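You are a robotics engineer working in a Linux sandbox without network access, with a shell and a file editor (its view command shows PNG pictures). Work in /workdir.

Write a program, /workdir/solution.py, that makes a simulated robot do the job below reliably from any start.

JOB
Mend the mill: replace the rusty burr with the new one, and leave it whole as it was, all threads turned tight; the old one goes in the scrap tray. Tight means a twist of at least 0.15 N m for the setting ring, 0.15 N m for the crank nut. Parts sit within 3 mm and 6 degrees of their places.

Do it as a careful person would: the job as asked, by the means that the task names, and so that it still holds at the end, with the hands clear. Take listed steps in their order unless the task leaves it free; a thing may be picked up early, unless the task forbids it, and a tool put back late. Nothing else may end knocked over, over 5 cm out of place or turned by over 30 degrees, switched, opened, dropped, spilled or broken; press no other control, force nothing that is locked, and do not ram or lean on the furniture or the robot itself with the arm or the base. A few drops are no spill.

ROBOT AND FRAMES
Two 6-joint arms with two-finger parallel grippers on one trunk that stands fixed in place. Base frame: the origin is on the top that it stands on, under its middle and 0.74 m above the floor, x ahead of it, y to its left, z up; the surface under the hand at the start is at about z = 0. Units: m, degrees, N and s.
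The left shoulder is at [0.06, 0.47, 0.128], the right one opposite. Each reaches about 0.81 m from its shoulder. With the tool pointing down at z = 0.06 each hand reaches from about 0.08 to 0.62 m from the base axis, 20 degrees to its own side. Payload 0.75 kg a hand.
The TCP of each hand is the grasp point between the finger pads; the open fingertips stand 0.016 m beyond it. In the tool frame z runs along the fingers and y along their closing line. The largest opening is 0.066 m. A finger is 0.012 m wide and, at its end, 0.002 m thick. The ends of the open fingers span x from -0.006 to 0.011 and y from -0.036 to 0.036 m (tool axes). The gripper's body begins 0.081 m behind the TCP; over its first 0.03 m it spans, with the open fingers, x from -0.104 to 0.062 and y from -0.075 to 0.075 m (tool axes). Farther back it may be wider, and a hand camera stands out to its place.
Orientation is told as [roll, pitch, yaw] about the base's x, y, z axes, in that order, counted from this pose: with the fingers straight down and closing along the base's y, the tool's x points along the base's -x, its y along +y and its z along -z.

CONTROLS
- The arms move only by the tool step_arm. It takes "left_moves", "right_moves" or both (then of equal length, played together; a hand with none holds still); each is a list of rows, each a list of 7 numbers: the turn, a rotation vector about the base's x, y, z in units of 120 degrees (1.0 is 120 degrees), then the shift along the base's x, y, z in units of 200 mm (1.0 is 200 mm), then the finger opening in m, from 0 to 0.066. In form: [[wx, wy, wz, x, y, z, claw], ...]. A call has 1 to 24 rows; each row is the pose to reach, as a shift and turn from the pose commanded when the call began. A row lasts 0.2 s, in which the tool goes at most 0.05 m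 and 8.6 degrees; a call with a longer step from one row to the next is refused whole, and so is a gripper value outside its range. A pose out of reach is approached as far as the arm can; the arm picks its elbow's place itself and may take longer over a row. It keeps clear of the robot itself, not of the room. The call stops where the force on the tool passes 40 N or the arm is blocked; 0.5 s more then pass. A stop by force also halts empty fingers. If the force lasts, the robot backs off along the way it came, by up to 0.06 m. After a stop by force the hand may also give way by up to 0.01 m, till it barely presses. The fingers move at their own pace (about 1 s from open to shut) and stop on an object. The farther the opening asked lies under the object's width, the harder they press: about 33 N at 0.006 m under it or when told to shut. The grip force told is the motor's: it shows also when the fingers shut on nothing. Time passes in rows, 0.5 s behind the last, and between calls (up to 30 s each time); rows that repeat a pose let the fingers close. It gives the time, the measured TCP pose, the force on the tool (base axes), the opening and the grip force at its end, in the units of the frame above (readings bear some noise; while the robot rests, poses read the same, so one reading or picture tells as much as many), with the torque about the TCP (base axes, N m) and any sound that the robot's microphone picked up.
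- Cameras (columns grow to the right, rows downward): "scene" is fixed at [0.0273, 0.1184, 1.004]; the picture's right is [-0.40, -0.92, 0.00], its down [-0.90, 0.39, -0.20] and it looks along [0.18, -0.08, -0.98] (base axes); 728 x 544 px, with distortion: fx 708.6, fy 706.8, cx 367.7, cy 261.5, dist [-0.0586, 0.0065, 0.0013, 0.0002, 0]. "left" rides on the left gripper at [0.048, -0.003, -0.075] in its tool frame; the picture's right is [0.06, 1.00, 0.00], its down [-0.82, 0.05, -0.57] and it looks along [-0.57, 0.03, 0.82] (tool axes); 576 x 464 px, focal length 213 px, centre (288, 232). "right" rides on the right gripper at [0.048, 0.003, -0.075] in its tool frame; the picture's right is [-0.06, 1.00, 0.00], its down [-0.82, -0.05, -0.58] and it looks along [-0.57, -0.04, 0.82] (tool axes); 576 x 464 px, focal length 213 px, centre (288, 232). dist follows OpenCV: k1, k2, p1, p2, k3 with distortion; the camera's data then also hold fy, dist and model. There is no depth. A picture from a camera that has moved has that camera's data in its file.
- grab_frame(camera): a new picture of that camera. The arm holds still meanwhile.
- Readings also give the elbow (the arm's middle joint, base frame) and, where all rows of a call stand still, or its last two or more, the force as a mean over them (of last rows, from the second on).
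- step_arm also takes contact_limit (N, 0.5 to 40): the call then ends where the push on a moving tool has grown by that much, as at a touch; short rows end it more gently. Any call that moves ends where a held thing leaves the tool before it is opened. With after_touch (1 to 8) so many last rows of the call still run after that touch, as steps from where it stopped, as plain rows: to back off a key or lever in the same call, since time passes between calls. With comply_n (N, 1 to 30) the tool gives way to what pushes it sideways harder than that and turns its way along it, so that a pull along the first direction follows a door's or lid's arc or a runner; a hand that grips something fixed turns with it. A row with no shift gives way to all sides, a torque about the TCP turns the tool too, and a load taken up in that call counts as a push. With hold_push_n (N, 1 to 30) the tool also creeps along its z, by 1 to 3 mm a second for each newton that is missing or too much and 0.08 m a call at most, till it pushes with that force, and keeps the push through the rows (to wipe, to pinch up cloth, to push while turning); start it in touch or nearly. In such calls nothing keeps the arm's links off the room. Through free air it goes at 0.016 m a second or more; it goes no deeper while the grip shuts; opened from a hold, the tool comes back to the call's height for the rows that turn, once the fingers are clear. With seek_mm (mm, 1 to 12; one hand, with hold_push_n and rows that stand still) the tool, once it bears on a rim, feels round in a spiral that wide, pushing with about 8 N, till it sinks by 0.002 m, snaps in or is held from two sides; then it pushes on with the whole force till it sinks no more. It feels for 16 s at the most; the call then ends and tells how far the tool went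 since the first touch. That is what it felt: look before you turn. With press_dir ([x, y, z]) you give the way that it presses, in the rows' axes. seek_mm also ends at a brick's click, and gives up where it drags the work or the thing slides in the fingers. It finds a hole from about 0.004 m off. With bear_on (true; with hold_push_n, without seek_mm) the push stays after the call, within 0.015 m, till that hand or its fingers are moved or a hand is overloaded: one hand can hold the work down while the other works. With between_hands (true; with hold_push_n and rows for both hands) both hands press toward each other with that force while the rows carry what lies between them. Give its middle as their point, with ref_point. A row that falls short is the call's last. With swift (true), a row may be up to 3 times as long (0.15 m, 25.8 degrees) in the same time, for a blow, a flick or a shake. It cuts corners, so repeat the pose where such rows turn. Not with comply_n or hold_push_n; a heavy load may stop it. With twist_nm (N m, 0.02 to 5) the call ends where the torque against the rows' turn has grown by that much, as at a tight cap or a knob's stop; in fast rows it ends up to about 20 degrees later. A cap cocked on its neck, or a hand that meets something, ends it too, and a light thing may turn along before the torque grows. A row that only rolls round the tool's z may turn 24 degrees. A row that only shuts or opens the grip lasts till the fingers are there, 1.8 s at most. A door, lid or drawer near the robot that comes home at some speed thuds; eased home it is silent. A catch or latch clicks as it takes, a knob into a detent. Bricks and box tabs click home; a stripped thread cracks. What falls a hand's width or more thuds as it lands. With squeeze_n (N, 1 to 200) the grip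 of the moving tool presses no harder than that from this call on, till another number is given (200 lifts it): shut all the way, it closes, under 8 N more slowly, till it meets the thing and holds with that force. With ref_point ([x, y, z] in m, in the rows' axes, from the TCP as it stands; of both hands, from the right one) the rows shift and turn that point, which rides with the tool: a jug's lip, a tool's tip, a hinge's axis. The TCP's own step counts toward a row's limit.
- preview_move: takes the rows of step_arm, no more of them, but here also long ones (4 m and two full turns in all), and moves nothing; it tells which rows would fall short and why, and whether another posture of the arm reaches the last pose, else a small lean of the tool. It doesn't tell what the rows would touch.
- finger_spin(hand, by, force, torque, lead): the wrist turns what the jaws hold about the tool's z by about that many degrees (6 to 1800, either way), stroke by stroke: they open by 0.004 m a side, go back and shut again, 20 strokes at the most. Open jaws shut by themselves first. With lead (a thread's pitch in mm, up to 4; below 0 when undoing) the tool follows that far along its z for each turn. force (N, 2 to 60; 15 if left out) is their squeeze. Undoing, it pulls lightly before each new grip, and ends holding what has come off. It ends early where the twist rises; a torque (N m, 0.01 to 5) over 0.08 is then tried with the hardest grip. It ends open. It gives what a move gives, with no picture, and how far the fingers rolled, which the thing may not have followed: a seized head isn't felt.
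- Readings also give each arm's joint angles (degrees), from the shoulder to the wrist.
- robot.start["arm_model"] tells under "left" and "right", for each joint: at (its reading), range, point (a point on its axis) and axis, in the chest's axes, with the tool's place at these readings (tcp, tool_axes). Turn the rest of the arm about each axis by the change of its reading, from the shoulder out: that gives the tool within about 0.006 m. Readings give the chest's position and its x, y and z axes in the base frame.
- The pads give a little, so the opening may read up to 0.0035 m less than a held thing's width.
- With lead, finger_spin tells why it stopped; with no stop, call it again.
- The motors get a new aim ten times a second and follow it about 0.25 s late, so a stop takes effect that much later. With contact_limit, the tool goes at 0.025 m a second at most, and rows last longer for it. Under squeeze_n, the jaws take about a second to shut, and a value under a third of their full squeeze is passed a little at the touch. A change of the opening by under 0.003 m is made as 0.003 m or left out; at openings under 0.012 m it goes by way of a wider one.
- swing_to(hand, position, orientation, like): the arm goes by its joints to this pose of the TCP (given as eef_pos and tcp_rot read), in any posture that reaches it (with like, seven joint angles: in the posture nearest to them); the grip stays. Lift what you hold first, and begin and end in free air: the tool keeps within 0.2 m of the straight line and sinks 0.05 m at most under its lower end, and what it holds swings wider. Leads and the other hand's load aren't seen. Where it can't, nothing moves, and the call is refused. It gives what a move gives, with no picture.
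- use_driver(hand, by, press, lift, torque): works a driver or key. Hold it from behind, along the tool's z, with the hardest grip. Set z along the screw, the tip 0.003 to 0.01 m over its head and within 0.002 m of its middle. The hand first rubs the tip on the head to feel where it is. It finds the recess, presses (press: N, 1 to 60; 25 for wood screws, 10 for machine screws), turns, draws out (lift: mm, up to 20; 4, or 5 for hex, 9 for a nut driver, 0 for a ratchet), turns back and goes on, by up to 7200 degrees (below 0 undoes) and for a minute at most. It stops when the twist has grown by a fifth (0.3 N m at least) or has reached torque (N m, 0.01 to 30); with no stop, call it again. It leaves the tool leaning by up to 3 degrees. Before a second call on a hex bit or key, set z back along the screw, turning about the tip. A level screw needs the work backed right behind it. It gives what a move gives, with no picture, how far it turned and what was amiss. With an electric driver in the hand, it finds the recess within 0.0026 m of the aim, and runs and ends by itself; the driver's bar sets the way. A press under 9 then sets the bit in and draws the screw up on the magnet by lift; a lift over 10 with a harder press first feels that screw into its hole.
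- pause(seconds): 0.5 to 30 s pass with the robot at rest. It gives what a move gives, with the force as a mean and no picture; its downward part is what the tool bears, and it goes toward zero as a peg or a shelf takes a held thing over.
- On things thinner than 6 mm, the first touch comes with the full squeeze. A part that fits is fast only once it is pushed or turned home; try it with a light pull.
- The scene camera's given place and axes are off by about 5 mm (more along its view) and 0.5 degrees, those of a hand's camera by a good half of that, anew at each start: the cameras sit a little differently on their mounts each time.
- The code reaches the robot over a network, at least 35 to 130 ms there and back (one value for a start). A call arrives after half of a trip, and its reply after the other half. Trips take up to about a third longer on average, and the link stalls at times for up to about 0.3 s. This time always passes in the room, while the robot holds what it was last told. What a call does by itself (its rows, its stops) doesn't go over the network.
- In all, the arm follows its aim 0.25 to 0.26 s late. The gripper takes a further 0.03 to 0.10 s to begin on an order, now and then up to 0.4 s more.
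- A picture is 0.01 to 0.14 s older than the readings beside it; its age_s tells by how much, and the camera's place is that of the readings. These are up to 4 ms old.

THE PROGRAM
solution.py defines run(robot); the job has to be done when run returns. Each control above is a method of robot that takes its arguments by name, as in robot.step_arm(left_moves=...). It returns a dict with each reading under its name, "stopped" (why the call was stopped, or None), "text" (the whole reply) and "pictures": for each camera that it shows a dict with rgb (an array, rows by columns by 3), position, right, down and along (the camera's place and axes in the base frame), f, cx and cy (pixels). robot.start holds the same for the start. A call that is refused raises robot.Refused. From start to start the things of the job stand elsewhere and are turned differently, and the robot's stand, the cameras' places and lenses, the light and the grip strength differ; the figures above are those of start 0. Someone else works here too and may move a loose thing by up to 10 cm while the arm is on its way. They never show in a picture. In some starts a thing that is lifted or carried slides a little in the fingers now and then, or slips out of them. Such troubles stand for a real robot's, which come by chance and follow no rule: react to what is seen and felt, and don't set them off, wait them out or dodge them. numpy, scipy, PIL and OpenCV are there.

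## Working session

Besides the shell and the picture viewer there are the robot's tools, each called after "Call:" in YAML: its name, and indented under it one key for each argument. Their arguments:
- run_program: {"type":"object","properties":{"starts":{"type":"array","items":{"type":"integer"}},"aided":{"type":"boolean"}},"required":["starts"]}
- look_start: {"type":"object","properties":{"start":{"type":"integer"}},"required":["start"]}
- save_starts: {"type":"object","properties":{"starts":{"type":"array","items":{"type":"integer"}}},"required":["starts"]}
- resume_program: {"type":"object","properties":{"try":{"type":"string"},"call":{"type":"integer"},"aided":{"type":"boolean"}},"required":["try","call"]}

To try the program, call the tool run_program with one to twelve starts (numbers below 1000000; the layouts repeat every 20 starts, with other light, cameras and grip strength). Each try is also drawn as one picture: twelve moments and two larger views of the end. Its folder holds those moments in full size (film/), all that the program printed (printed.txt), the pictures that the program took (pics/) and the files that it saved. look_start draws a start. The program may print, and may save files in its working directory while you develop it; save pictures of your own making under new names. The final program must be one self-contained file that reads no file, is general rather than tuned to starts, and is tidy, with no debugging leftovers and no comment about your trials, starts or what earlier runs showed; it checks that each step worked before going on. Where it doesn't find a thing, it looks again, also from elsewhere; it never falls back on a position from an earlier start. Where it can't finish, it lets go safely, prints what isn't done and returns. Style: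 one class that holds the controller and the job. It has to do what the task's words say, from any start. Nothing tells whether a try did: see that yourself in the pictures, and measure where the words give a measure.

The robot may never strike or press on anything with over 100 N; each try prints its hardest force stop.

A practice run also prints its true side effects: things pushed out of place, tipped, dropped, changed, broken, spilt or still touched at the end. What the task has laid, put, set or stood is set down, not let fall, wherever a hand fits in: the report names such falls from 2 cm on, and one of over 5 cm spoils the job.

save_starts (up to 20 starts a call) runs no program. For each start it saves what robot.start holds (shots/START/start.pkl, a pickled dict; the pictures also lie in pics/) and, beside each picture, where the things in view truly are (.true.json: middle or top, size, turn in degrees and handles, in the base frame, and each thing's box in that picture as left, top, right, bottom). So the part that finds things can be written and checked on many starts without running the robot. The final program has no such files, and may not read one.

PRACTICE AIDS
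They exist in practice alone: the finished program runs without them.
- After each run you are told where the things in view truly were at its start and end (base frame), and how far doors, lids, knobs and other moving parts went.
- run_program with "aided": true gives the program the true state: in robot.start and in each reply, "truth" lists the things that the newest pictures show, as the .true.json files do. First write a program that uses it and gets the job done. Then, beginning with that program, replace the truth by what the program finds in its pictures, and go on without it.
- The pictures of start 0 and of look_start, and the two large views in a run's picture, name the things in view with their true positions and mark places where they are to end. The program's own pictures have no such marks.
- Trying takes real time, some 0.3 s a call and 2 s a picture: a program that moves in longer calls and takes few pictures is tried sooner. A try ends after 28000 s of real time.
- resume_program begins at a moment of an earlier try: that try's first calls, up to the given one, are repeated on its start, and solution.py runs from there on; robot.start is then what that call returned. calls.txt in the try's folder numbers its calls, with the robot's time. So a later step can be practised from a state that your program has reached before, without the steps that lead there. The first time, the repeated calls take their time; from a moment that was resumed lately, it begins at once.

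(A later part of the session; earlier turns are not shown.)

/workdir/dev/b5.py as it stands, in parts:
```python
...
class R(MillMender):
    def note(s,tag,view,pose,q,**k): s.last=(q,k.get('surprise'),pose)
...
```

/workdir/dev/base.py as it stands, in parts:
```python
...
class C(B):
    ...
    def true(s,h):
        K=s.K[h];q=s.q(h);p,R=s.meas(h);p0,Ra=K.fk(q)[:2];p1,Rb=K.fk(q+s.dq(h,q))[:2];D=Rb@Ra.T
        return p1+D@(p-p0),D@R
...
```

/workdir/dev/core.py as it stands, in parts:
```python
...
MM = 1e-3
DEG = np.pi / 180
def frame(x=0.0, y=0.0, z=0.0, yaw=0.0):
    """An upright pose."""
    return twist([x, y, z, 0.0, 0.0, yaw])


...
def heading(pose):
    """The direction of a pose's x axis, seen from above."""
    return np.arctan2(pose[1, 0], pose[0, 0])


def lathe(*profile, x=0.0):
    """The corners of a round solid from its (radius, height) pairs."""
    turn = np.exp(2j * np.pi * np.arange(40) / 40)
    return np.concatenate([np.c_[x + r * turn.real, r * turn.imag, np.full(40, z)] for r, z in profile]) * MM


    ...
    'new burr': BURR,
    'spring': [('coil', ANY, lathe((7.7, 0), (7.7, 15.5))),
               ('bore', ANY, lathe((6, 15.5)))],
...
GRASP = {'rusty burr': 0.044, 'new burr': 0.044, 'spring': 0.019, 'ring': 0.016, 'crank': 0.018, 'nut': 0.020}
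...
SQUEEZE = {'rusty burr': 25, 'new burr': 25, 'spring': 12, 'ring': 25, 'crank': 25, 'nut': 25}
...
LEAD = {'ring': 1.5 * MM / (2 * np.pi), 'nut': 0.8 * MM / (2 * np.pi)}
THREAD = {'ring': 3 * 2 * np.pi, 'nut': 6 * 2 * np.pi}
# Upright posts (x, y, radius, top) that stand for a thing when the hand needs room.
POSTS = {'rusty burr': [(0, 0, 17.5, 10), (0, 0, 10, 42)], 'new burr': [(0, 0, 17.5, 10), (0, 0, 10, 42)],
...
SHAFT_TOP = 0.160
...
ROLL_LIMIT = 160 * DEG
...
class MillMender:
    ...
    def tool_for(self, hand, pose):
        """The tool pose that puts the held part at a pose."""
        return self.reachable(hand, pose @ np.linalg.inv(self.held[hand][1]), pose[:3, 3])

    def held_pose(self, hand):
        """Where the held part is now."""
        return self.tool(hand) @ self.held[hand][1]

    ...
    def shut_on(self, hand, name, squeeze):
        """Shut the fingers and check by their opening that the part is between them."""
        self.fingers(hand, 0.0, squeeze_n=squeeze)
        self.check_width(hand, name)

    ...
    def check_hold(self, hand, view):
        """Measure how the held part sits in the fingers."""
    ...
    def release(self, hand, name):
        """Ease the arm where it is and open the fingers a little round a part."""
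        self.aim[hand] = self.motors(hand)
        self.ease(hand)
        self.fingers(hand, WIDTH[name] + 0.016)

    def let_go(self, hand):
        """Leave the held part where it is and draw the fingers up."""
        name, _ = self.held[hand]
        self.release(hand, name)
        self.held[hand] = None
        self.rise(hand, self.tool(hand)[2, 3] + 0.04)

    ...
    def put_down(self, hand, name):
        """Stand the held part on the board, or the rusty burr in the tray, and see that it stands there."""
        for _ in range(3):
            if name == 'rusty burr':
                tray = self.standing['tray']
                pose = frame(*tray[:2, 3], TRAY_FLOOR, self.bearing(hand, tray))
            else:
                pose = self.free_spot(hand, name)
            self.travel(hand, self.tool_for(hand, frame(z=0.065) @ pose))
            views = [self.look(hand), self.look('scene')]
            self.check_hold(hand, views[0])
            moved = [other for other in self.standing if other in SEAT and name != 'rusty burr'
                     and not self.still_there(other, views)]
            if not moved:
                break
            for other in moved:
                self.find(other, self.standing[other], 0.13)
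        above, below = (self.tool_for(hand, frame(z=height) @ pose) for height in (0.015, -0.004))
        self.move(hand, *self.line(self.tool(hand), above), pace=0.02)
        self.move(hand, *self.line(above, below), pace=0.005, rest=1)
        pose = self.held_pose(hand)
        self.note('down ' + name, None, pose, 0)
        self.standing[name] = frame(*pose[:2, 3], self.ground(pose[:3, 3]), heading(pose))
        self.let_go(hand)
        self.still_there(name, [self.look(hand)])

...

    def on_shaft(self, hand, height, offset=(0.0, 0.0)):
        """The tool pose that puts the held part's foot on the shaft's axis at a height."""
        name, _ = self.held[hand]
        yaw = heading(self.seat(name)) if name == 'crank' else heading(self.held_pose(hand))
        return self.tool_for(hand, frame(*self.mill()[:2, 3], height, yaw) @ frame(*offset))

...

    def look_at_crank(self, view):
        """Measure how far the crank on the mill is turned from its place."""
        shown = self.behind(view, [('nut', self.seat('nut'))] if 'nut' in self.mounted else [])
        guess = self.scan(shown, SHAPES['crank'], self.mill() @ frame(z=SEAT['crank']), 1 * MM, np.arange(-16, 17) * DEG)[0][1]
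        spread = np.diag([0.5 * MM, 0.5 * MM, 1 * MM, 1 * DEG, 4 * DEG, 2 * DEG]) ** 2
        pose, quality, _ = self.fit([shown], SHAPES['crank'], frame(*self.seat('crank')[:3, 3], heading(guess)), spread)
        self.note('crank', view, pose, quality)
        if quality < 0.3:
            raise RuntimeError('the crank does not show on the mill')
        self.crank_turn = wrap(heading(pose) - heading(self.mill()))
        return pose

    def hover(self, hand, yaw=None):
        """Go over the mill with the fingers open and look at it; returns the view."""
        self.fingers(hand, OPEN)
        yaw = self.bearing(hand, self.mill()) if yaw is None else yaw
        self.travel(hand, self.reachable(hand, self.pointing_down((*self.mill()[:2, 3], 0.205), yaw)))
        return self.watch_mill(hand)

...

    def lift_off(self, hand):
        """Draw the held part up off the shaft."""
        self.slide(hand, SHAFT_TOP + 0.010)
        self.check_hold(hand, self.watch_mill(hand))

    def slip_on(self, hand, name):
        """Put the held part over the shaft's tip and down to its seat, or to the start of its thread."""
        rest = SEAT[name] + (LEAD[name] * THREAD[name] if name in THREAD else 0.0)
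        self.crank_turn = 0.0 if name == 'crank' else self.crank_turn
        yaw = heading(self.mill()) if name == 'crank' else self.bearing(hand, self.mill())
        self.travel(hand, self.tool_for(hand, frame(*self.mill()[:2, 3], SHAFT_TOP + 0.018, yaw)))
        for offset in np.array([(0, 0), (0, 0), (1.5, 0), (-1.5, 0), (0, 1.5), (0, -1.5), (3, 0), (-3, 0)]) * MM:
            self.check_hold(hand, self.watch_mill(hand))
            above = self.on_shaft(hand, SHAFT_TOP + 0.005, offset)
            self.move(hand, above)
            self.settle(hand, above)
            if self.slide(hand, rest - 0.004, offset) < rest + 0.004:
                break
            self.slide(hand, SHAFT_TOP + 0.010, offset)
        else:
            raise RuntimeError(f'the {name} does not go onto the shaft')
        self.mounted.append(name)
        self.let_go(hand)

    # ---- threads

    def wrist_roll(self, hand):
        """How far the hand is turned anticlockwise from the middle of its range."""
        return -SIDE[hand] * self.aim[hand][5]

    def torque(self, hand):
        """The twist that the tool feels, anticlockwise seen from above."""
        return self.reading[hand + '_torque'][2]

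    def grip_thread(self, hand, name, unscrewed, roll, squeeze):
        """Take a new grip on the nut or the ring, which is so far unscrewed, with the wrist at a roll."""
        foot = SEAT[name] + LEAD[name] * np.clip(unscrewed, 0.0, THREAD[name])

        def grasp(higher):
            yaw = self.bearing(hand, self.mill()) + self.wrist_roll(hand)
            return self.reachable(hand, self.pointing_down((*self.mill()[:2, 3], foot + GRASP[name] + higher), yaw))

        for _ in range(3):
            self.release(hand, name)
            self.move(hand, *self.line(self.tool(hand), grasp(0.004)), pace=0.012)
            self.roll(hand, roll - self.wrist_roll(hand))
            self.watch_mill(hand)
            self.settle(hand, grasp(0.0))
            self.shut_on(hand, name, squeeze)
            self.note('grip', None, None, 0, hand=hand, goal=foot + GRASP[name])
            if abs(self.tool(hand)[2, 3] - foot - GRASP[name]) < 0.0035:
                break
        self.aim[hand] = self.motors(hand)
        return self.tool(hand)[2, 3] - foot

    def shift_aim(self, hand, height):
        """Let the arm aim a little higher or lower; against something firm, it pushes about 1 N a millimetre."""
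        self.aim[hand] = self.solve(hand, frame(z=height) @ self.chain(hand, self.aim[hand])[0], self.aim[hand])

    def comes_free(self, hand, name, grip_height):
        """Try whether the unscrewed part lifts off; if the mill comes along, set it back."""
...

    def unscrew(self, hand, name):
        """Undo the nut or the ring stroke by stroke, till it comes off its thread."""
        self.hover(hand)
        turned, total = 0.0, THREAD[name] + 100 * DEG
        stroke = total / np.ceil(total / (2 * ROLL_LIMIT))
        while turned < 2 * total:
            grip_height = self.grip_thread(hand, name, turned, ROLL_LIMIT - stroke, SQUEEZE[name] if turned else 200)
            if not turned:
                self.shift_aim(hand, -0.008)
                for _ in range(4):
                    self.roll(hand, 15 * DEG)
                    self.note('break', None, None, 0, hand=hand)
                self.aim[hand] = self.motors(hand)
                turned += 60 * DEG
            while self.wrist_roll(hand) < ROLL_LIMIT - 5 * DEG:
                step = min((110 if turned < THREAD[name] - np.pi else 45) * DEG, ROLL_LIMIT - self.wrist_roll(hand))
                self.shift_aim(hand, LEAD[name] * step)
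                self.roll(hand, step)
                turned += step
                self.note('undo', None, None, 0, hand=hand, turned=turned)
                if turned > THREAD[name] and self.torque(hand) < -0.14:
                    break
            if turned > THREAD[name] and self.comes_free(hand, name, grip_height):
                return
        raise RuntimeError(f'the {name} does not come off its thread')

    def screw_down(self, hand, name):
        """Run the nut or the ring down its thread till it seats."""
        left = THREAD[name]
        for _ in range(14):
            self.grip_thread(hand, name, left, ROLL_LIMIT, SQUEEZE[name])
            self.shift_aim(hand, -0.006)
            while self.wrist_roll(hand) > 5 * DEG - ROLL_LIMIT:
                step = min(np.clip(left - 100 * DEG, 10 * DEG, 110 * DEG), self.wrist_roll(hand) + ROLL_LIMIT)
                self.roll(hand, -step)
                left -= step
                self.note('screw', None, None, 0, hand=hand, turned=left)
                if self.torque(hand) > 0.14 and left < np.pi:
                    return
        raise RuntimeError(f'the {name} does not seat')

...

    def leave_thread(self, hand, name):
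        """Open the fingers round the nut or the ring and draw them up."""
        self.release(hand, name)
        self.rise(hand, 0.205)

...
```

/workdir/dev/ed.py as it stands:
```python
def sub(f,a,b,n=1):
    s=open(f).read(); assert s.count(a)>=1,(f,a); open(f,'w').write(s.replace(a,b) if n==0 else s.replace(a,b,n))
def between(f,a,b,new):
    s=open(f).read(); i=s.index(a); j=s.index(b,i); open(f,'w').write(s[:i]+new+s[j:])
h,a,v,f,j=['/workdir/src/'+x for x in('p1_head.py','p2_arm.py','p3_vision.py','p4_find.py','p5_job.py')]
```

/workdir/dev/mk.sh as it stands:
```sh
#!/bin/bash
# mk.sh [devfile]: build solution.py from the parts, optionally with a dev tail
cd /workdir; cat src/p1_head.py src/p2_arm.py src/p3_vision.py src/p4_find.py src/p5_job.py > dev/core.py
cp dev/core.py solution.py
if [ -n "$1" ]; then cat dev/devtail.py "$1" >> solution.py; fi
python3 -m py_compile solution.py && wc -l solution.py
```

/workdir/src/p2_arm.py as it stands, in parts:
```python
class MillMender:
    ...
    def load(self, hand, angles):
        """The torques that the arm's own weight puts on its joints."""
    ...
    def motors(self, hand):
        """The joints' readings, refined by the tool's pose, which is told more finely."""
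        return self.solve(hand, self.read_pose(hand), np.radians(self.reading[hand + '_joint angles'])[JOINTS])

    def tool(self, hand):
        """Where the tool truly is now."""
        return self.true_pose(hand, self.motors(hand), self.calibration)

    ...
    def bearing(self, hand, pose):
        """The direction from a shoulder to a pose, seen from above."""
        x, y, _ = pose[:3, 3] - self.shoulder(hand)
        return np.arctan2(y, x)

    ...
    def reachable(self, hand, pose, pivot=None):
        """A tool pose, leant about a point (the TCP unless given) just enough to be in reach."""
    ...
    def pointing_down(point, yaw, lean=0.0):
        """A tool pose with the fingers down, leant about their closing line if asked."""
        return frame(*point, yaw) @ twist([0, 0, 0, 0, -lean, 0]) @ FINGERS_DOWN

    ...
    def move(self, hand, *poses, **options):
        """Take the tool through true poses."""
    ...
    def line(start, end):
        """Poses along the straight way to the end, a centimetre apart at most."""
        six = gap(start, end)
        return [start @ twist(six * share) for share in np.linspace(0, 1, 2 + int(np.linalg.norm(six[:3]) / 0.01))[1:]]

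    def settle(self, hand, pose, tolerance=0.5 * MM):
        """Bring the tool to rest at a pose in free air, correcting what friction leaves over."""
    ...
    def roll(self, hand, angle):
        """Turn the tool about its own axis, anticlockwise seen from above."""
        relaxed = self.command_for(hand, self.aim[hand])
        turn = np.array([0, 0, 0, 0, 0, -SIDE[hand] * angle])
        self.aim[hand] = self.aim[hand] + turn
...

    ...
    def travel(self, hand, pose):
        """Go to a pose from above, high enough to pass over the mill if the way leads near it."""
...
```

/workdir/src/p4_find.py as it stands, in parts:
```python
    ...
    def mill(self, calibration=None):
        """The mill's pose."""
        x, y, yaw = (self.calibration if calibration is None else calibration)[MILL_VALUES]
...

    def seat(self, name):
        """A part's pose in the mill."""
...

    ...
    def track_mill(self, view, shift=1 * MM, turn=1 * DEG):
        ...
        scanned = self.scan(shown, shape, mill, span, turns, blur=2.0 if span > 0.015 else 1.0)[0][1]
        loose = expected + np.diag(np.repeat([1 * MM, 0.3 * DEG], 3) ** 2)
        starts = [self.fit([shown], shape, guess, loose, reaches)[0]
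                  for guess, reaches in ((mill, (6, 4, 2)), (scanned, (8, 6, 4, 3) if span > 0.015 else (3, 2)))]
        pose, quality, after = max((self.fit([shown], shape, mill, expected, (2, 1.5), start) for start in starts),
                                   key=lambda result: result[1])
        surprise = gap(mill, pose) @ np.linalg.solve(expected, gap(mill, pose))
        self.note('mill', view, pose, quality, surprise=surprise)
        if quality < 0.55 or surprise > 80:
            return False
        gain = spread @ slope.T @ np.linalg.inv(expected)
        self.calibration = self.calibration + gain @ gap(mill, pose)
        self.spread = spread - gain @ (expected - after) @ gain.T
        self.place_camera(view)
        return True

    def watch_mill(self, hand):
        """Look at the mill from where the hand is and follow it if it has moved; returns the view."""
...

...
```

```bash
cd /workdir; cat > /tmp/e1.py <<'EOF'
exec(open('/workdir/dev/ed.py').read())
sub(f,"quality < 0.55 or surprise > 80","quality < 0.45 or surprise > 80")
sub(h,"lathe((7.7, 0), (7.7, 15.5))","lathe((7.45, 0), (7.45, 15.5))")
between(j,"        above, below = (self.tool_for(hand, frame(z=height)","        pose = self.held_pose(hand)\n        self.note('down",
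"""        self.move(hand, *self.line(self.tool(hand), self.tool_for(hand, frame(z=0.014) @ pose)), pace=0.015)
        self.slide(hand, pose, pose[2, 3] - 0.009, pace=0.002, lag=0.003)
""")
between(j,"    def on_shaft(","    def look_at_crank(",'''    def on_shaft(self, hand, height):
        """The held part's pose with its foot on the shaft's axis at a height."""
        name, _ = self.held[hand]
        return frame(*self.mill()[:2, 3], height, heading(self.seat(name) if name == 'crank' else self.held_pose(hand)))

    def slide(self, hand, place, end, pace=0.005, lag=0.006):
        """Move the held part up or down over a place till its foot is at a height or bears on something.

        Returns the foot's height.
        """
        foot = self.held_pose(hand)[2, 3]
        heights = np.linspace(foot, end, 2 + int(abs(end - foot) / pace))[1:]
        for first in range(0, len(heights), 2):
            stride = heights[first:first + 2]
            self.move(hand, *(self.tool_for(hand, frame(z=height - place[2, 3]) @ place) for height in stride), pace=pace)
            foot = self.held_pose(hand)[2, 3]
            self.note('slide', None, self.held_pose(hand), 0, goal=stride[-1], hand=hand)
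            if foot - stride[-1] > lag:
                break
        return foot

''')
between(j,"    def lift_off(","    # ---- threads",'''    def lift_off(self, hand):
        """Draw the held part up off the shaft."""
        place = self.on_shaft(hand, SHAFT_TOP + 0.010)
        self.slide(hand, place, place[2, 3], pace=0.006)
        self.settle(hand, self.tool_for(hand, place), 1.5 * MM)
        self.check_hold(hand, self.watch_mill(hand))

    def slip_on(self, hand, name):
        """Put the held part over the shaft's tip and down to its seat, or to the start of its thread."""
        if name in THREAD:
            self.unscrewed[name] = THREAD[name]
        if name == 'crank':
            self.crank_turn = 0.0
        rest = self.seat(name)[2, 3]
        yaw = heading(self.mill()) if name == 'crank' else self.bearing(hand, self.mill())
        self.travel(hand, self.tool_for(hand, frame(*self.mill()[:2, 3], SHAFT_TOP + 0.018, yaw)))
        for offset in np.array([(0, 0), (0, 0), (1.5, 0), (-1.5, 0), (0, 1.5), (0, -1.5), (3, 0), (-3, 0)]) * MM:
            self.check_hold(hand, self.watch_mill(hand))
            place = self.on_shaft(hand, SHAFT_TOP + 0.005) @ frame(*offset)
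            self.move(hand, self.tool_for(hand, place))
            self.settle(hand, self.tool_for(hand, place))
            if self.slide(hand, place, rest - 0.004) < rest + 0.004:
                break
            self.slide(hand, place, SHAFT_TOP + 0.010)
        else:
            raise RuntimeError(f'the {name} does not go onto the shaft')
        if name == 'crank':
            self.aim[hand] = self.motors(hand)
            self.roll(hand, CRANK_LEAD)
            self.crank_turn = CRANK_LEAD
        self.mounted.append(name)
        self.let_go(hand)

''')
between(j,"    def grip_thread(","    def shift_aim(",'''    def grip_thread(self, hand, name, roll, squeeze):
        """Take a new grip on the nut or the ring with the wrist at a roll; returns the grip's height on the part."""
        foot = self.seat(name)[2, 3]

        def grasp(higher):
            yaw = self.bearing(hand, self.mill()) + self.wrist_roll(hand)
            return self.reachable(hand, self.pointing_down((*self.mill()[:2, 3], foot + GRASP[name] + higher), yaw))

        for _ in range(3):
            self.release(hand, name)
            self.move(hand, *self.line(self.tool(hand), grasp(0.004)), pace=0.012)
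            self.roll(hand, roll - self.wrist_roll(hand))
            self.watch_mill(hand)
            self.settle(hand, grasp(0.0))
            self.shut_on(hand, name, squeeze)
            self.note('grip', None, None, 0, hand=hand, goal=foot + GRASP[name])
            if abs(self.tool(hand)[2, 3] - foot - GRASP[name]) < 0.0035:
                break
        self.aim[hand] = self.motors(hand)
        return self.tool(hand)[2, 3] - foot

    def turn_thread(self, hand, name, angle):
        """Turn the gripped nut or ring, anticlockwise seen from above, and keep count."""
        self.roll(hand, angle)
        self.unscrewed[name] += angle
        self.note('turn', None, None, 0, hand=hand, turned=self.unscrewed[name])

''')
between(j,"    def unscrew(","    def leave_thread(",'''    def unscrew(self, hand, name):
        """Undo the nut or the ring stroke by stroke, till it comes off its thread."""
        self.hover(hand)
        total = THREAD[name] + 100 * DEG
        stroke = total / np.ceil(total / (2 * ROLL_LIMIT))
        while self.unscrewed[name] < 2 * total:
            tight = self.unscrewed[name] < 60 * DEG
            grip_height = self.grip_thread(hand, name, ROLL_LIMIT - stroke, 200 if tight else SQUEEZE[name])
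            if tight:
                self.shift_aim(hand, -0.008)
                for _ in range(4):
                    self.turn_thread(hand, name, 15 * DEG)
                self.aim[hand] = self.motors(hand)
            while self.wrist_roll(hand) < ROLL_LIMIT - 5 * DEG:
                step = min((110 if self.unscrewed[name] < THREAD[name] - np.pi else 45) * DEG,
                           ROLL_LIMIT - self.wrist_roll(hand))
                self.shift_aim(hand, LEAD[name] * step)
                self.turn_thread(hand, name, step)
                if self.unscrewed[name] > THREAD[name] and self.torque(hand) < -0.14:
                    break
            if self.unscrewed[name] > THREAD[name] and self.comes_free(hand, name, grip_height):
                return
        raise RuntimeError(f'the {name} does not come off its thread')

    def screw_down(self, hand, name):
        """Run the nut or the ring down its thread till it seats."""
        for _ in range(14):
            self.grip_thread(hand, name, ROLL_LIMIT, SQUEEZE[name])
            self.shift_aim(hand, -0.006)
            while self.wrist_roll(hand) > 5 * DEG - ROLL_LIMIT:
                self.turn_thread(hand, name, -min(np.clip(self.unscrewed[name] - 100 * DEG, 10 * DEG, 110 * DEG),
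                                                  self.wrist_roll(hand) + ROLL_LIMIT))
                if self.torque(hand) > 0.14 and self.unscrewed[name] < np.pi:
                    self.unscrewed[name] = 0.0
                    return
        raise RuntimeError(f'the {name} does not seat')

    def tighten(self, hand, name):
        """Turn the seated nut or ring tight, bearing down so that the mill stays put."""
        self.grip_thread(hand, name, 60 * DEG, 200)
        self.shift_aim(hand, -0.012)
        felt = [0.0]
        for _ in range(25):
            self.turn_thread(hand, name, -6 * DEG)
            felt.append(self.torque(hand))
            if felt[-1] > 0.28 and felt[-2] > 0.2:
                self.unscrewed[name] = 0.0
                return
        raise RuntimeError(f'the {name} does not get tight')

''')
sub(h,"# Upright posts","# The nut drags the crank round as it tightens, so the crank is put on this far ahead of its place.\nCRANK_LEAD = 14 * DEG\n# Upright posts")
EOF
python3 /tmp/e1.py; dev/mk.sh dev/t1.py; cat dev/t1.py; python3 - <<'EOF'
import json,numpy as np
for s in range(20):
    T=json.load(open(f'/workdir/shots/{s}/pics/000_scene.true.json')); T=T['things'] if isinstance(T,dict) else T
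    d={t['name']:t for t in T if 'centre' in t}
    m=d['spice mill box']; b=d['mill parts board']; t=d['scrap tray']
    c=np.array(m['centre'][:2]); 
    print(s,'mill',c,m['yaw'],'R %.3f L %.3f'%(np.linalg.norm(c-(0.06,-0.47)),np.linalg.norm(c-(0.06,0.47))),'board',b['centre'][:2],b['yaw'],'tray',t['centre'][:2],t['yaw'], [k for k in d if k not in('spice mill box','mill parts board','scrap tray','new burr','rusty burr','mill spring','setting ring','mill crank','crank nut')])
EOF
```

```text
1330 solution.py


def run(robot):
    dev(robot)
0 mill [0.21 0.  ] 63.0 R 0.493 L 0.493 board [0.308, -0.257] 90.0 tray [0.291, 0.189] 97.0 []
1 mill [ 0.265 -0.03 ] 73.0 R 0.485 L 0.540 board [0.32, -0.264] 123.0 tray [0.288, 0.174] 70.0 []
2 mill [0.34  0.001] 111.0 R 0.548 L 0.546 board [0.294, -0.275] 84.0 tray [0.314, 0.158] 89.0 []
3 mill [ 0.224 -0.005] 118.0 R 0.493 L 0.503 board [0.262, -0.241] 88.0 tray [0.151, 0.165] 95.0 []
4 mill [ 0.341 -0.011] 88.0 R 0.538 L 0.557 board [0.294, -0.296] 55.0 tray [0.272, 0.171] 114.0 []
5 mill [0.252 0.02 ] 71.0 R 0.526 L 0.489 board [0.306, -0.312] 114.0 tray [0.321, 0.179] 80.0 []
6 mill [ 0.236 -0.053] 51.0 R 0.453 L 0.552 board [0.245, -0.297] 83.0 tray [0.293, 0.122] 78.0 []
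7 mill [ 0.162 -0.028] 132.0 R 0.454 L 0.508 board [0.279, -0.265] 88.0 tray [0.335, 0.171] 68.0 []
8 mill [ 0.22  -0.029] 88.0 R 0.469 L 0.524 board [0.284, -0.235] 104.0 tray [0.314, 0.157] 96.0 []
9 mill [0.213 0.007] 36.0 R 0.501 L 0.488 board [0.366, -0.244] 87.0 tray [0.314, 0.174] 90.0 []
10 mill [ 0.373 -0.006] 110.0 R 0.560 L 0.570 board [0.366, -0.291] 77.0 tray [0.346, 0.182] 126.0 []
11 mill [ 0.284 -0.022] 115.0 R 0.501 L 0.541 board [0.275, -0.276] 89.0 tray [0.249, 0.191] 118.0 []
12 mill [ 0.174 -0.013] 123.0 R 0.471 L 0.496 board [0.296, -0.257] 97.0 tray [0.318, 0.153] 104.0 []
13 mill [ 0.276 -0.026] 19.0 R 0.494 L 0.541 board [0.279, -0.285] 112.0 tray [0.298, 0.153] 63.0 []
14 mill [0.161 0.013] 55.0 R 0.493 L 0.468 board [0.267, -0.23] 55.0 tray [0.279, 0.194] 66.0 []
15 mill [ 0.256 -0.017] 116.0 R 0.494 L 0.525 board [0.289, -0.236] 88.0 tray [0.318, 0.16] 115.0 []
16 mill [ 0.329 -0.036] 93.0 R 0.511 L 0.573 board [0.288, -0.29] 115.0 tray [0.27, 0.188] 81.0 []
17 mill [0.22  0.013] 60.0 R 0.509 L 0.484 board [0.266, -0.244] 121.0 tray [0.217, 0.193] 105.0 []
18 mill [0.305 0.003] 120.0 R 0.533 L 0.527 board [0.297, -0.297] 84.0 tray [0.317, 0.186] 105.0 []
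19 mill [ 0.17  -0.008] 88.0 R 0.475 L 0.490 board [0.32, -0.233] 125.0 tray [0.323, 0.111] 105.0 []
```

Call:
run_program:
  starts: [1,6,7,8,9,11,12,13,14,15,16,17]
  aided: true

```text
start 1: the program ran to its end; ended at 1055 s after 791 calls; force stops 0; side effects: none; picture: runs/028_start1/film.png
truly, at the start (base frame, m): spice mill box middle [0.265, -0.03, 0.08], turned 73.0 degrees; new burr middle [0.318, -0.282, 0.029], turned 8.0 degrees; mill crank middle [0.278, 0.011, 0.157], turned 73.0 degrees; setting ring middle [0.265, -0.03, 0.132], turned 73.0 degrees; crank nut middle [0.265, -0.03, 0.161], turned 73.0 degrees; rusty burr middle [0.265, -0.03, 0.091], turned 73.0 degrees; scrap tray top [0.288, 0.174, 0.004], turned 70.0 degrees; scrap tray middle [0.288, 0.174, 0.012], turned 70.0 degrees; mill parts board middle [0.32, -0.264, 0.009], turned 123.0 degrees
truly, at the end (base frame, m): spice mill box middle [0.266, -0.031, 0.08], turned 72.0 degrees; new burr middle [0.266, -0.03, 0.091], turned 39.0 degrees; mill crank middle [0.282, 0.008, 0.157], turned 67.0 degrees; setting ring middle [0.266, -0.031, 0.132], turned 27.0 degrees; crank nut middle [0.266, -0.031, 0.161], turned -12.0 degrees; rusty burr middle [0.304, 0.167, 0.025], turned 86.0 degrees; scrap tray top [0.288, 0.174, 0.004], turned 70.0 degrees; water bottle middle [0.3, -0.76, 0.167], turned -90.0 degrees; mill parts board middle [0.318, -0.263, 0.009], turned 122.0 degrees; scrap tray middle [0.288, 0.174, 0.012], turned 70.0 degrees

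start 6: the program ran to its end; ended at 268 s after 201 calls; force stops 1, the hardest at 45 N; side effects: ml board is still touched; ml crank is still touched; picture: runs/028_start6/film.png
truly, at the start (base frame, m): spice mill box middle [0.236, -0.053, 0.08], turned 51.0 degrees; new burr middle [0.201, -0.255, 0.029], turned 107.0 degrees; mill spring middle [0.236, -0.053, 0.12], turned 51.0 degrees; mill crank middle [0.263, -0.021, 0.157], turned 51.0 degrees; setting ring middle [0.236, -0.053, 0.132], turned 51.0 degrees; crank nut middle [0.236, -0.053, 0.161], turned 51.0 degrees; rusty burr middle [0.236, -0.053, 0.091], turned 51.0 degrees; scrap tray top [0.293, 0.122, 0.004], turned 78.0 degrees; scrap tray middle [0.293, 0.122, 0.012], turned 78.0 degrees; mill parts board middle [0.245, -0.297, 0.009], turned 83.0 degrees
truly, at the end (base frame, m): spice mill box middle [0.23, -0.055, 0.08], turned 57.0 degrees; new burr middle [0.201, -0.255, 0.029], turned 107.0 degrees; mill spring middle [0.23, -0.055, 0.12], turned 57.0 degrees; mill crank middle [0.236, -0.307, 0.028], turned 68.0 degrees; setting ring middle [0.23, -0.055, 0.132], turned 57.0 degrees; crank nut middle [0.287, -0.383, 0.02], turned -55.0 degrees; rusty burr middle [0.23, -0.055, 0.091], turned 57.0 degrees; scrap tray top [0.293, 0.122, 0.004], turned 78.0 degrees; mill parts board middle [0.246, -0.297, 0.009], turned 83.0 degrees; scrap tray middle [0.293, 0.122, 0.012], turned 78.0 degrees
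FAILED

start 7: the program ran to its end; ended at 961 s after 722 calls; force stops 0; side effects: none; picture: runs/028_start7/film.png
truly, at the start (base frame, m): spice mill box middle [0.162, -0.028, 0.08], turned 132.0 degrees; new burr middle [0.194, -0.272, 0.029], turned 29.0 degrees; mill crank middle [0.134, 0.003, 0.157], turned 132.0 degrees; setting ring middle [0.162, -0.028, 0.132], turned 132.0 degrees; crank nut middle [0.162, -0.028, 0.161], turned 132.0 degrees; rusty burr middle [0.162, -0.028, 0.091], turned 132.0 degrees; scrap tray top [0.335, 0.171, 0.004], turned 68.0 degrees; scrap tray middle [0.335, 0.171, 0.012], turned 68.0 degrees; mill parts board middle [0.279, -0.265, 0.009], turned 88.0 degrees
truly, at the end (base frame, m): spice mill box middle [0.157, -0.029, 0.08], turned 136.0 degrees; new burr middle [0.157, -0.028, 0.091], turned 50.0 degrees; mill crank middle [0.129, 0.003, 0.157], turned 131.0 degrees; setting ring middle [0.157, -0.029, 0.132], turned 78.0 degrees; crank nut middle [0.157, -0.029, 0.161], turned 46.0 degrees; rusty burr middle [0.341, 0.173, 0.025], turned 172.0 degrees; scrap tray top [0.335, 0.171, 0.004], turned 68.0 degrees; water bottle middle [0.25, -0.76, 0.167], turned -90.0 degrees; mill parts board middle [0.28, -0.265, 0.009], turned 88.0 degrees; scrap tray middle [0.335, 0.171, 0.012], turned 68.0 degrees

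start 8: the program ran to its end; ended at 540 s after 424 calls; force stops 0; side effects: none; picture: runs/028_start8/film.png
truly, at the start (base frame, m): spice mill box middle [0.22, -0.029, 0.08], turned 88.0 degrees; new burr middle [0.205, -0.213, 0.029], turned -116.0 degrees; mill crank middle [0.221, 0.013, 0.157], turned 88.0 degrees; setting ring middle [0.22, -0.029, 0.132], turned 88.0 degrees; crank nut middle [0.22, -0.029, 0.161], turned 88.0 degrees; rusty burr middle [0.22, -0.029, 0.091], turned 88.0 degrees; scrap tray top [0.314, 0.157, 0.004], turned 96.0 degrees; scrap tray middle [0.314, 0.157, 0.012], turned 96.0 degrees; mill parts board middle [0.284, -0.235, 0.009], turned 104.0 degrees
truly, at the end (base frame, m): spice mill box middle [0.223, -0.033, 0.08], turned 84.0 degrees; new burr middle [0.208, -0.219, 0.029], turned -110.0 degrees; mill spring middle [0.277, -0.204, 0.016], turned 34.0 degrees; mill crank middle [0.282, -0.304, 0.028], turned 37.0 degrees; setting ring middle [0.333, -0.182, 0.013], turned 20.0 degrees; crank nut middle [0.366, -0.299, 0.02], turned -14.0 degrees; rusty burr middle [0.307, 0.166, 0.025], turned 106.0 degrees; scrap tray top [0.314, 0.157, 0.004], turned 96.0 degrees; mill parts board middle [0.287, -0.239, 0.009], turned 105.0 degrees; scrap tray middle [0.314, 0.157, 0.012], turned 96.0 degrees
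FAILED

start 9: the program ran to its end; ended at 814 s after 621 calls; force stops 1, the hardest at 42 N; side effects: ml board is still touched; picture: runs/028_start9/film.png
truly, at the start (base frame, m): spice mill box middle [0.213, 0.007, 0.08], turned 36.0 degrees; new burr middle [0.373, -0.187, 0.029], turned 19.0 degrees; mill crank middle [0.247, 0.032, 0.157], turned 36.0 degrees; setting ring middle [0.213, 0.007, 0.132], turned 36.0 degrees; crank nut middle [0.213, 0.007, 0.161], turned 36.0 degrees; rusty burr middle [0.213, 0.007, 0.091], turned 36.0 degrees; scrap tray top [0.314, 0.174, 0.004], turned 90.0 degrees; scrap tray middle [0.314, 0.174, 0.012], turned 90.0 degrees; mill parts board middle [0.366, -0.244, 0.009], turned 87.0 degrees
truly, at the end (base frame, m): spice mill box middle [0.208, 0.007, 0.08], turned 40.0 degrees; new burr middle [0.208, 0.007, 0.091], turned 47.0 degrees; mill crank middle [0.326, -0.3, 0.028], turned 32.0 degrees; setting ring middle [0.208, 0.007, 0.132], turned -105.0 degrees; rusty burr middle [0.294, 0.181, 0.025], turned 59.0 degrees; scrap tray top [0.314, 0.174, 0.004], turned 90.0 degrees; mill parts board middle [0.368, -0.244, 0.009], turned 87.0 degrees; scrap tray middle [0.314, 0.174, 0.012], turned 90.0 degrees
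FAILED

start 11: the program ran to its end; ended at 1053 s after 803 calls; force stops 0; side effects: none; picture: runs/028_start11/film.png
truly, at the start (base frame, m): spice mill box middle [0.284, -0.022, 0.08], turned 115.0 degrees; new burr middle [0.31, -0.183, 0.029], turned -23.0 degrees; mill spring middle [0.284, -0.022, 0.12], turned 115.0 degrees; mill crank middle [0.266, 0.016, 0.157], turned 115.0 degrees; setting ring middle [0.284, -0.022, 0.132], turned 115.0 degrees; crank nut middle [0.284, -0.022, 0.161], turned 115.0 degrees; rusty burr middle [0.284, -0.022, 0.091], turned 115.0 degrees; scrap tray top [0.249, 0.191, 0.004], turned 118.0 degrees; scrap tray middle [0.249, 0.191, 0.012], turned 118.0 degrees; mill parts board middle [0.275, -0.276, 0.009], turned 89.0 degrees
truly, at the end (base frame, m): spice mill box middle [0.282, -0.022, 0.08], turned 117.0 degrees; new burr middle [0.282, -0.022, 0.091], turned -9.0 degrees; mill crank middle [0.267, 0.017, 0.157], turned 111.0 degrees; setting ring middle [0.282, -0.022, 0.132], turned 38.0 degrees; crank nut middle [0.282, -0.022, 0.161], turned 3.0 degrees; rusty burr middle [0.259, 0.188, 0.025], turned 129.0 degrees; scrap tray top [0.249, 0.191, 0.004], turned 118.0 degrees; water bottle middle [0.25, -0.76, 0.167], turned -90.0 degrees; mill parts board middle [0.276, -0.272, 0.009], turned 88.0 degrees; scrap tray middle [0.249, 0.191, 0.012], turned 118.0 degrees

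start 12: the program ran to its end; ended at 1080 s after 812 calls; force stops 0; side effects: none; picture: runs/028_start12/film.png
truly, at the start (base frame, m): spice mill box middle [0.174, -0.013, 0.08], turned 123.0 degrees; new burr middle [0.209, -0.173, 0.029], turned 131.0 degrees; mill crank middle [0.151, 0.022, 0.157], turned 123.0 degrees; setting ring middle [0.174, -0.013, 0.132], turned 123.0 degrees; crank nut middle [0.174, -0.013, 0.161], turned 123.0 degrees; rusty burr middle [0.174, -0.013, 0.091], turned 123.0 degrees; scrap tray top [0.318, 0.153, 0.004], turned 104.0 degrees; scrap tray middle [0.318, 0.153, 0.012], turned 104.0 degrees; mill parts board middle [0.296, -0.257, 0.009], turned 97.0 degrees
truly, at the end (base frame, m): spice mill box middle [0.173, -0.013, 0.08], turned 123.0 degrees; new burr middle [0.173, -0.012, 0.091], turned 145.0 degrees; mill crank middle [0.154, 0.025, 0.157], turned 116.0 degrees; setting ring middle [0.173, -0.013, 0.132], turned 20.0 degrees; crank nut middle [0.173, -0.013, 0.161], turned 3.0 degrees; rusty burr middle [0.319, 0.159, 0.025], turned 148.0 degrees; scrap tray top [0.318, 0.153, 0.004], turned 104.0 degrees; water bottle middle [0.25, -0.76, 0.167], turned -90.0 degrees; mill parts board middle [0.296, -0.256, 0.009], turned 97.0 degrees; scrap tray middle [0.318, 0.153, 0.012], turned 104.0 degrees

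start 13: the program ran to its end; ended at 237 s after 181 calls; force stops 0; side effects: none; picture: runs/028_start13/film.png
truly, at the start (base frame, m): spice mill box middle [0.276, -0.026, 0.08], turned 19.0 degrees; new burr middle [0.224, -0.319, 0.029], turned -178.0 degrees; mill spring middle [0.276, -0.026, 0.12], turned 19.0 degrees; mill crank middle [0.316, -0.013, 0.157], turned 19.0 degrees; setting ring middle [0.276, -0.026, 0.132], turned 19.0 degrees; crank nut middle [0.276, -0.026, 0.161], turned 19.0 degrees; rusty burr middle [0.276, -0.026, 0.091], turned 19.0 degrees; scrap tray top [0.298, 0.153, 0.004], turned 63.0 degrees; scrap tray middle [0.298, 0.153, 0.012], turned 63.0 degrees; mill parts board middle [0.279, -0.285, 0.009], turned 112.0 degrees
truly, at the end (base frame, m): spice mill box middle [0.276, -0.026, 0.08], turned 19.0 degrees; new burr middle [0.224, -0.319, 0.029], turned -178.0 degrees; mill spring middle [0.276, -0.026, 0.12], turned 19.0 degrees; mill crank middle [0.258, -0.214, 0.028], turned 24.0 degrees; setting ring middle [0.276, -0.026, 0.132], turned 20.0 degrees; crank nut middle [0.369, -0.336, 0.02], turned -73.0 degrees; rusty burr middle [0.276, -0.026, 0.091], turned 19.0 degrees; scrap tray top [0.298, 0.153, 0.004], turned 63.0 degrees; mill parts board middle [0.279, -0.285, 0.009], turned 112.0 degrees; scrap tray middle [0.298, 0.153, 0.012], turned 63.0 degrees
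FAILED

start 14: the program ran to its end; ended at 205 s after 144 calls; force stops 0; side effects: none; picture: runs/028_start14/film.png
truly, at the start (base frame, m): spice mill box middle [0.161, 0.013, 0.08], turned 55.0 degrees; new burr middle [0.313, -0.217, 0.029], turned -17.0 degrees; mill crank middle [0.185, 0.047, 0.157], turned 55.0 degrees; setting ring middle [0.161, 0.013, 0.132], turned 55.0 degrees; crank nut middle [0.161, 0.013, 0.161], turned 55.0 degrees; rusty burr middle [0.161, 0.013, 0.091], turned 55.0 degrees; scrap tray top [0.279, 0.194, 0.004], turned 66.0 degrees; scrap tray middle [0.279, 0.194, 0.012], turned 66.0 degrees; mill parts board middle [0.267, -0.23, 0.009], turned 55.0 degrees
truly, at the end (base frame, m): spice mill box middle [0.162, 0.013, 0.08], turned 56.0 degrees; new burr middle [0.313, -0.217, 0.029], turned -17.0 degrees; mill crank middle [0.186, 0.049, 0.153], turned 56.0 degrees; setting ring middle [0.162, 0.013, 0.132], turned 56.0 degrees; crank nut middle [0.27, -0.33, 0.02], turned -65.0 degrees; rusty burr middle [0.162, 0.013, 0.091], turned 56.0 degrees; scrap tray top [0.279, 0.194, 0.004], turned 66.0 degrees; mill parts board middle [0.267, -0.23, 0.009], turned 55.0 degrees; scrap tray middle [0.279, 0.194, 0.012], turned 66.0 degrees
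FAILED

start 15: the program ran to its end; ended at 636 s after 464 calls; force stops 0; side effects: none; picture: runs/028_start15/film.png
truly, at the start (base frame, m): spice mill box middle [0.256, -0.017, 0.08], turned 116.0 degrees; new burr middle [0.223, -0.243, 0.029], turned -126.0 degrees; mill spring middle [0.256, -0.017, 0.12], turned 116.0 degrees; mill crank middle [0.238, 0.021, 0.157], turned 116.0 degrees; setting ring middle [0.256, -0.017, 0.132], turned 116.0 degrees; crank nut middle [0.256, -0.017, 0.161], turned 116.0 degrees; rusty burr middle [0.256, -0.017, 0.091], turned 116.0 degrees; scrap tray top [0.318, 0.16, 0.004], turned 115.0 degrees; scrap tray middle [0.318, 0.16, 0.012], turned 115.0 degrees; mill parts board middle [0.289, -0.236, 0.009], turned 88.0 degrees
truly, at the end (base frame, m): spice mill box middle [0.258, -0.018, 0.08], turned 117.0 degrees; new burr middle [0.258, -0.018, 0.091], turned -113.0 degrees; mill spring middle [0.348, -0.318, 0.039], turned 77.0 degrees; mill crank middle [0.26, -0.289, 0.028], turned 39.0 degrees; setting ring middle [0.352, -0.178, 0.013], turned 36.0 degrees; crank nut middle [0.349, -0.318, 0.02], turned 23.0 degrees; rusty burr middle [0.318, 0.161, 0.025], turned 136.0 degrees; scrap tray top [0.318, 0.16, 0.004], turned 115.0 degrees; water bottle middle [0.25, -0.76, 0.167], turned -90.0 degrees; mill parts board middle [0.289, -0.236, 0.009], turned 88.0 degrees; scrap tray middle [0.318, 0.16, 0.012], turned 115.0 degrees
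FAILED

start 16: the program ran to its end; ended at 54 s after 35 calls; force stops 0; side effects: none; picture: runs/028_start16/film.png
truly, at the start (base frame, m): spice mill box middle [0.329, -0.036, 0.08], turned 93.0 degrees; new burr middle [0.273, -0.281, 0.029], turned 137.0 degrees; mill crank middle [0.327, 0.006, 0.157], turned 93.0 degrees; setting ring middle [0.329, -0.036, 0.132], turned 93.0 degrees; crank nut middle [0.329, -0.036, 0.161], turned 93.0 degrees; rusty burr middle [0.329, -0.036, 0.091], turned 93.0 degrees; scrap tray top [0.27, 0.188, 0.004], turned 81.0 degrees; scrap tray middle [0.27, 0.188, 0.012], turned 81.0 degrees; mill parts board middle [0.288, -0.29, 0.009], turned 115.0 degrees
truly, at the end (base frame, m): spice mill box middle [0.329, -0.036, 0.08], turned 93.0 degrees; new burr middle [0.273, -0.281, 0.029], turned 137.0 degrees; mill crank middle [0.327, 0.006, 0.157], turned 93.0 degrees; setting ring middle [0.329, -0.036, 0.132], turned 93.0 degrees; crank nut middle [0.329, -0.036, 0.161], turned 93.0 degrees; rusty burr middle [0.329, -0.036, 0.091], turned 93.0 degrees; scrap tray top [0.27, 0.188, 0.004], turned 81.0 degrees; scrap tray middle [0.27, 0.188, 0.012], turned 81.0 degrees; mill parts board middle [0.288, -0.29, 0.009], turned 115.0 degrees
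FAILED

start 17: the program ran to its end; ended at 634 s after 514 calls; force stops 0; side effects: ml burr is still touched; picture: runs/028_start17/film.png
truly, at the start (base frame, m): spice mill box middle [0.22, 0.013, 0.08], turned 60.0 degrees; new burr middle [0.187, -0.145, 0.025], turned -165.0 degrees; mill crank middle [0.242, 0.049, 0.157], turned 60.0 degrees; setting ring middle [0.22, 0.013, 0.132], turned 60.0 degrees; crank nut middle [0.22, 0.013, 0.161], turned 60.0 degrees; rusty burr middle [0.22, 0.013, 0.091], turned 60.0 degrees; scrap tray top [0.217, 0.193, 0.004], turned 105.0 degrees; scrap tray middle [0.217, 0.193, 0.012], turned 105.0 degrees; mill parts board middle [0.266, -0.244, 0.009], turned 121.0 degrees
truly, at the end (base frame, m): spice mill box middle [0.223, 0.012, 0.08], turned 64.0 degrees; new burr middle [0.22, 0.003, 0.195], turned -155.0 degrees; setting ring middle [0.173, -0.207, 0.013], turned -24.0 degrees; crank nut middle [0.36, -0.281, 0.02], turned -66.0 degrees; rusty burr middle [0.214, 0.196, 0.025], turned 75.0 degrees; scrap tray top [0.217, 0.193, 0.004], turned 105.0 degrees; scrap tray middle [0.217, 0.193, 0.012], turned 105.0 degrees; mill parts board middle [0.268, -0.245, 0.009], turned 122.0 degrees
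FAILED
```

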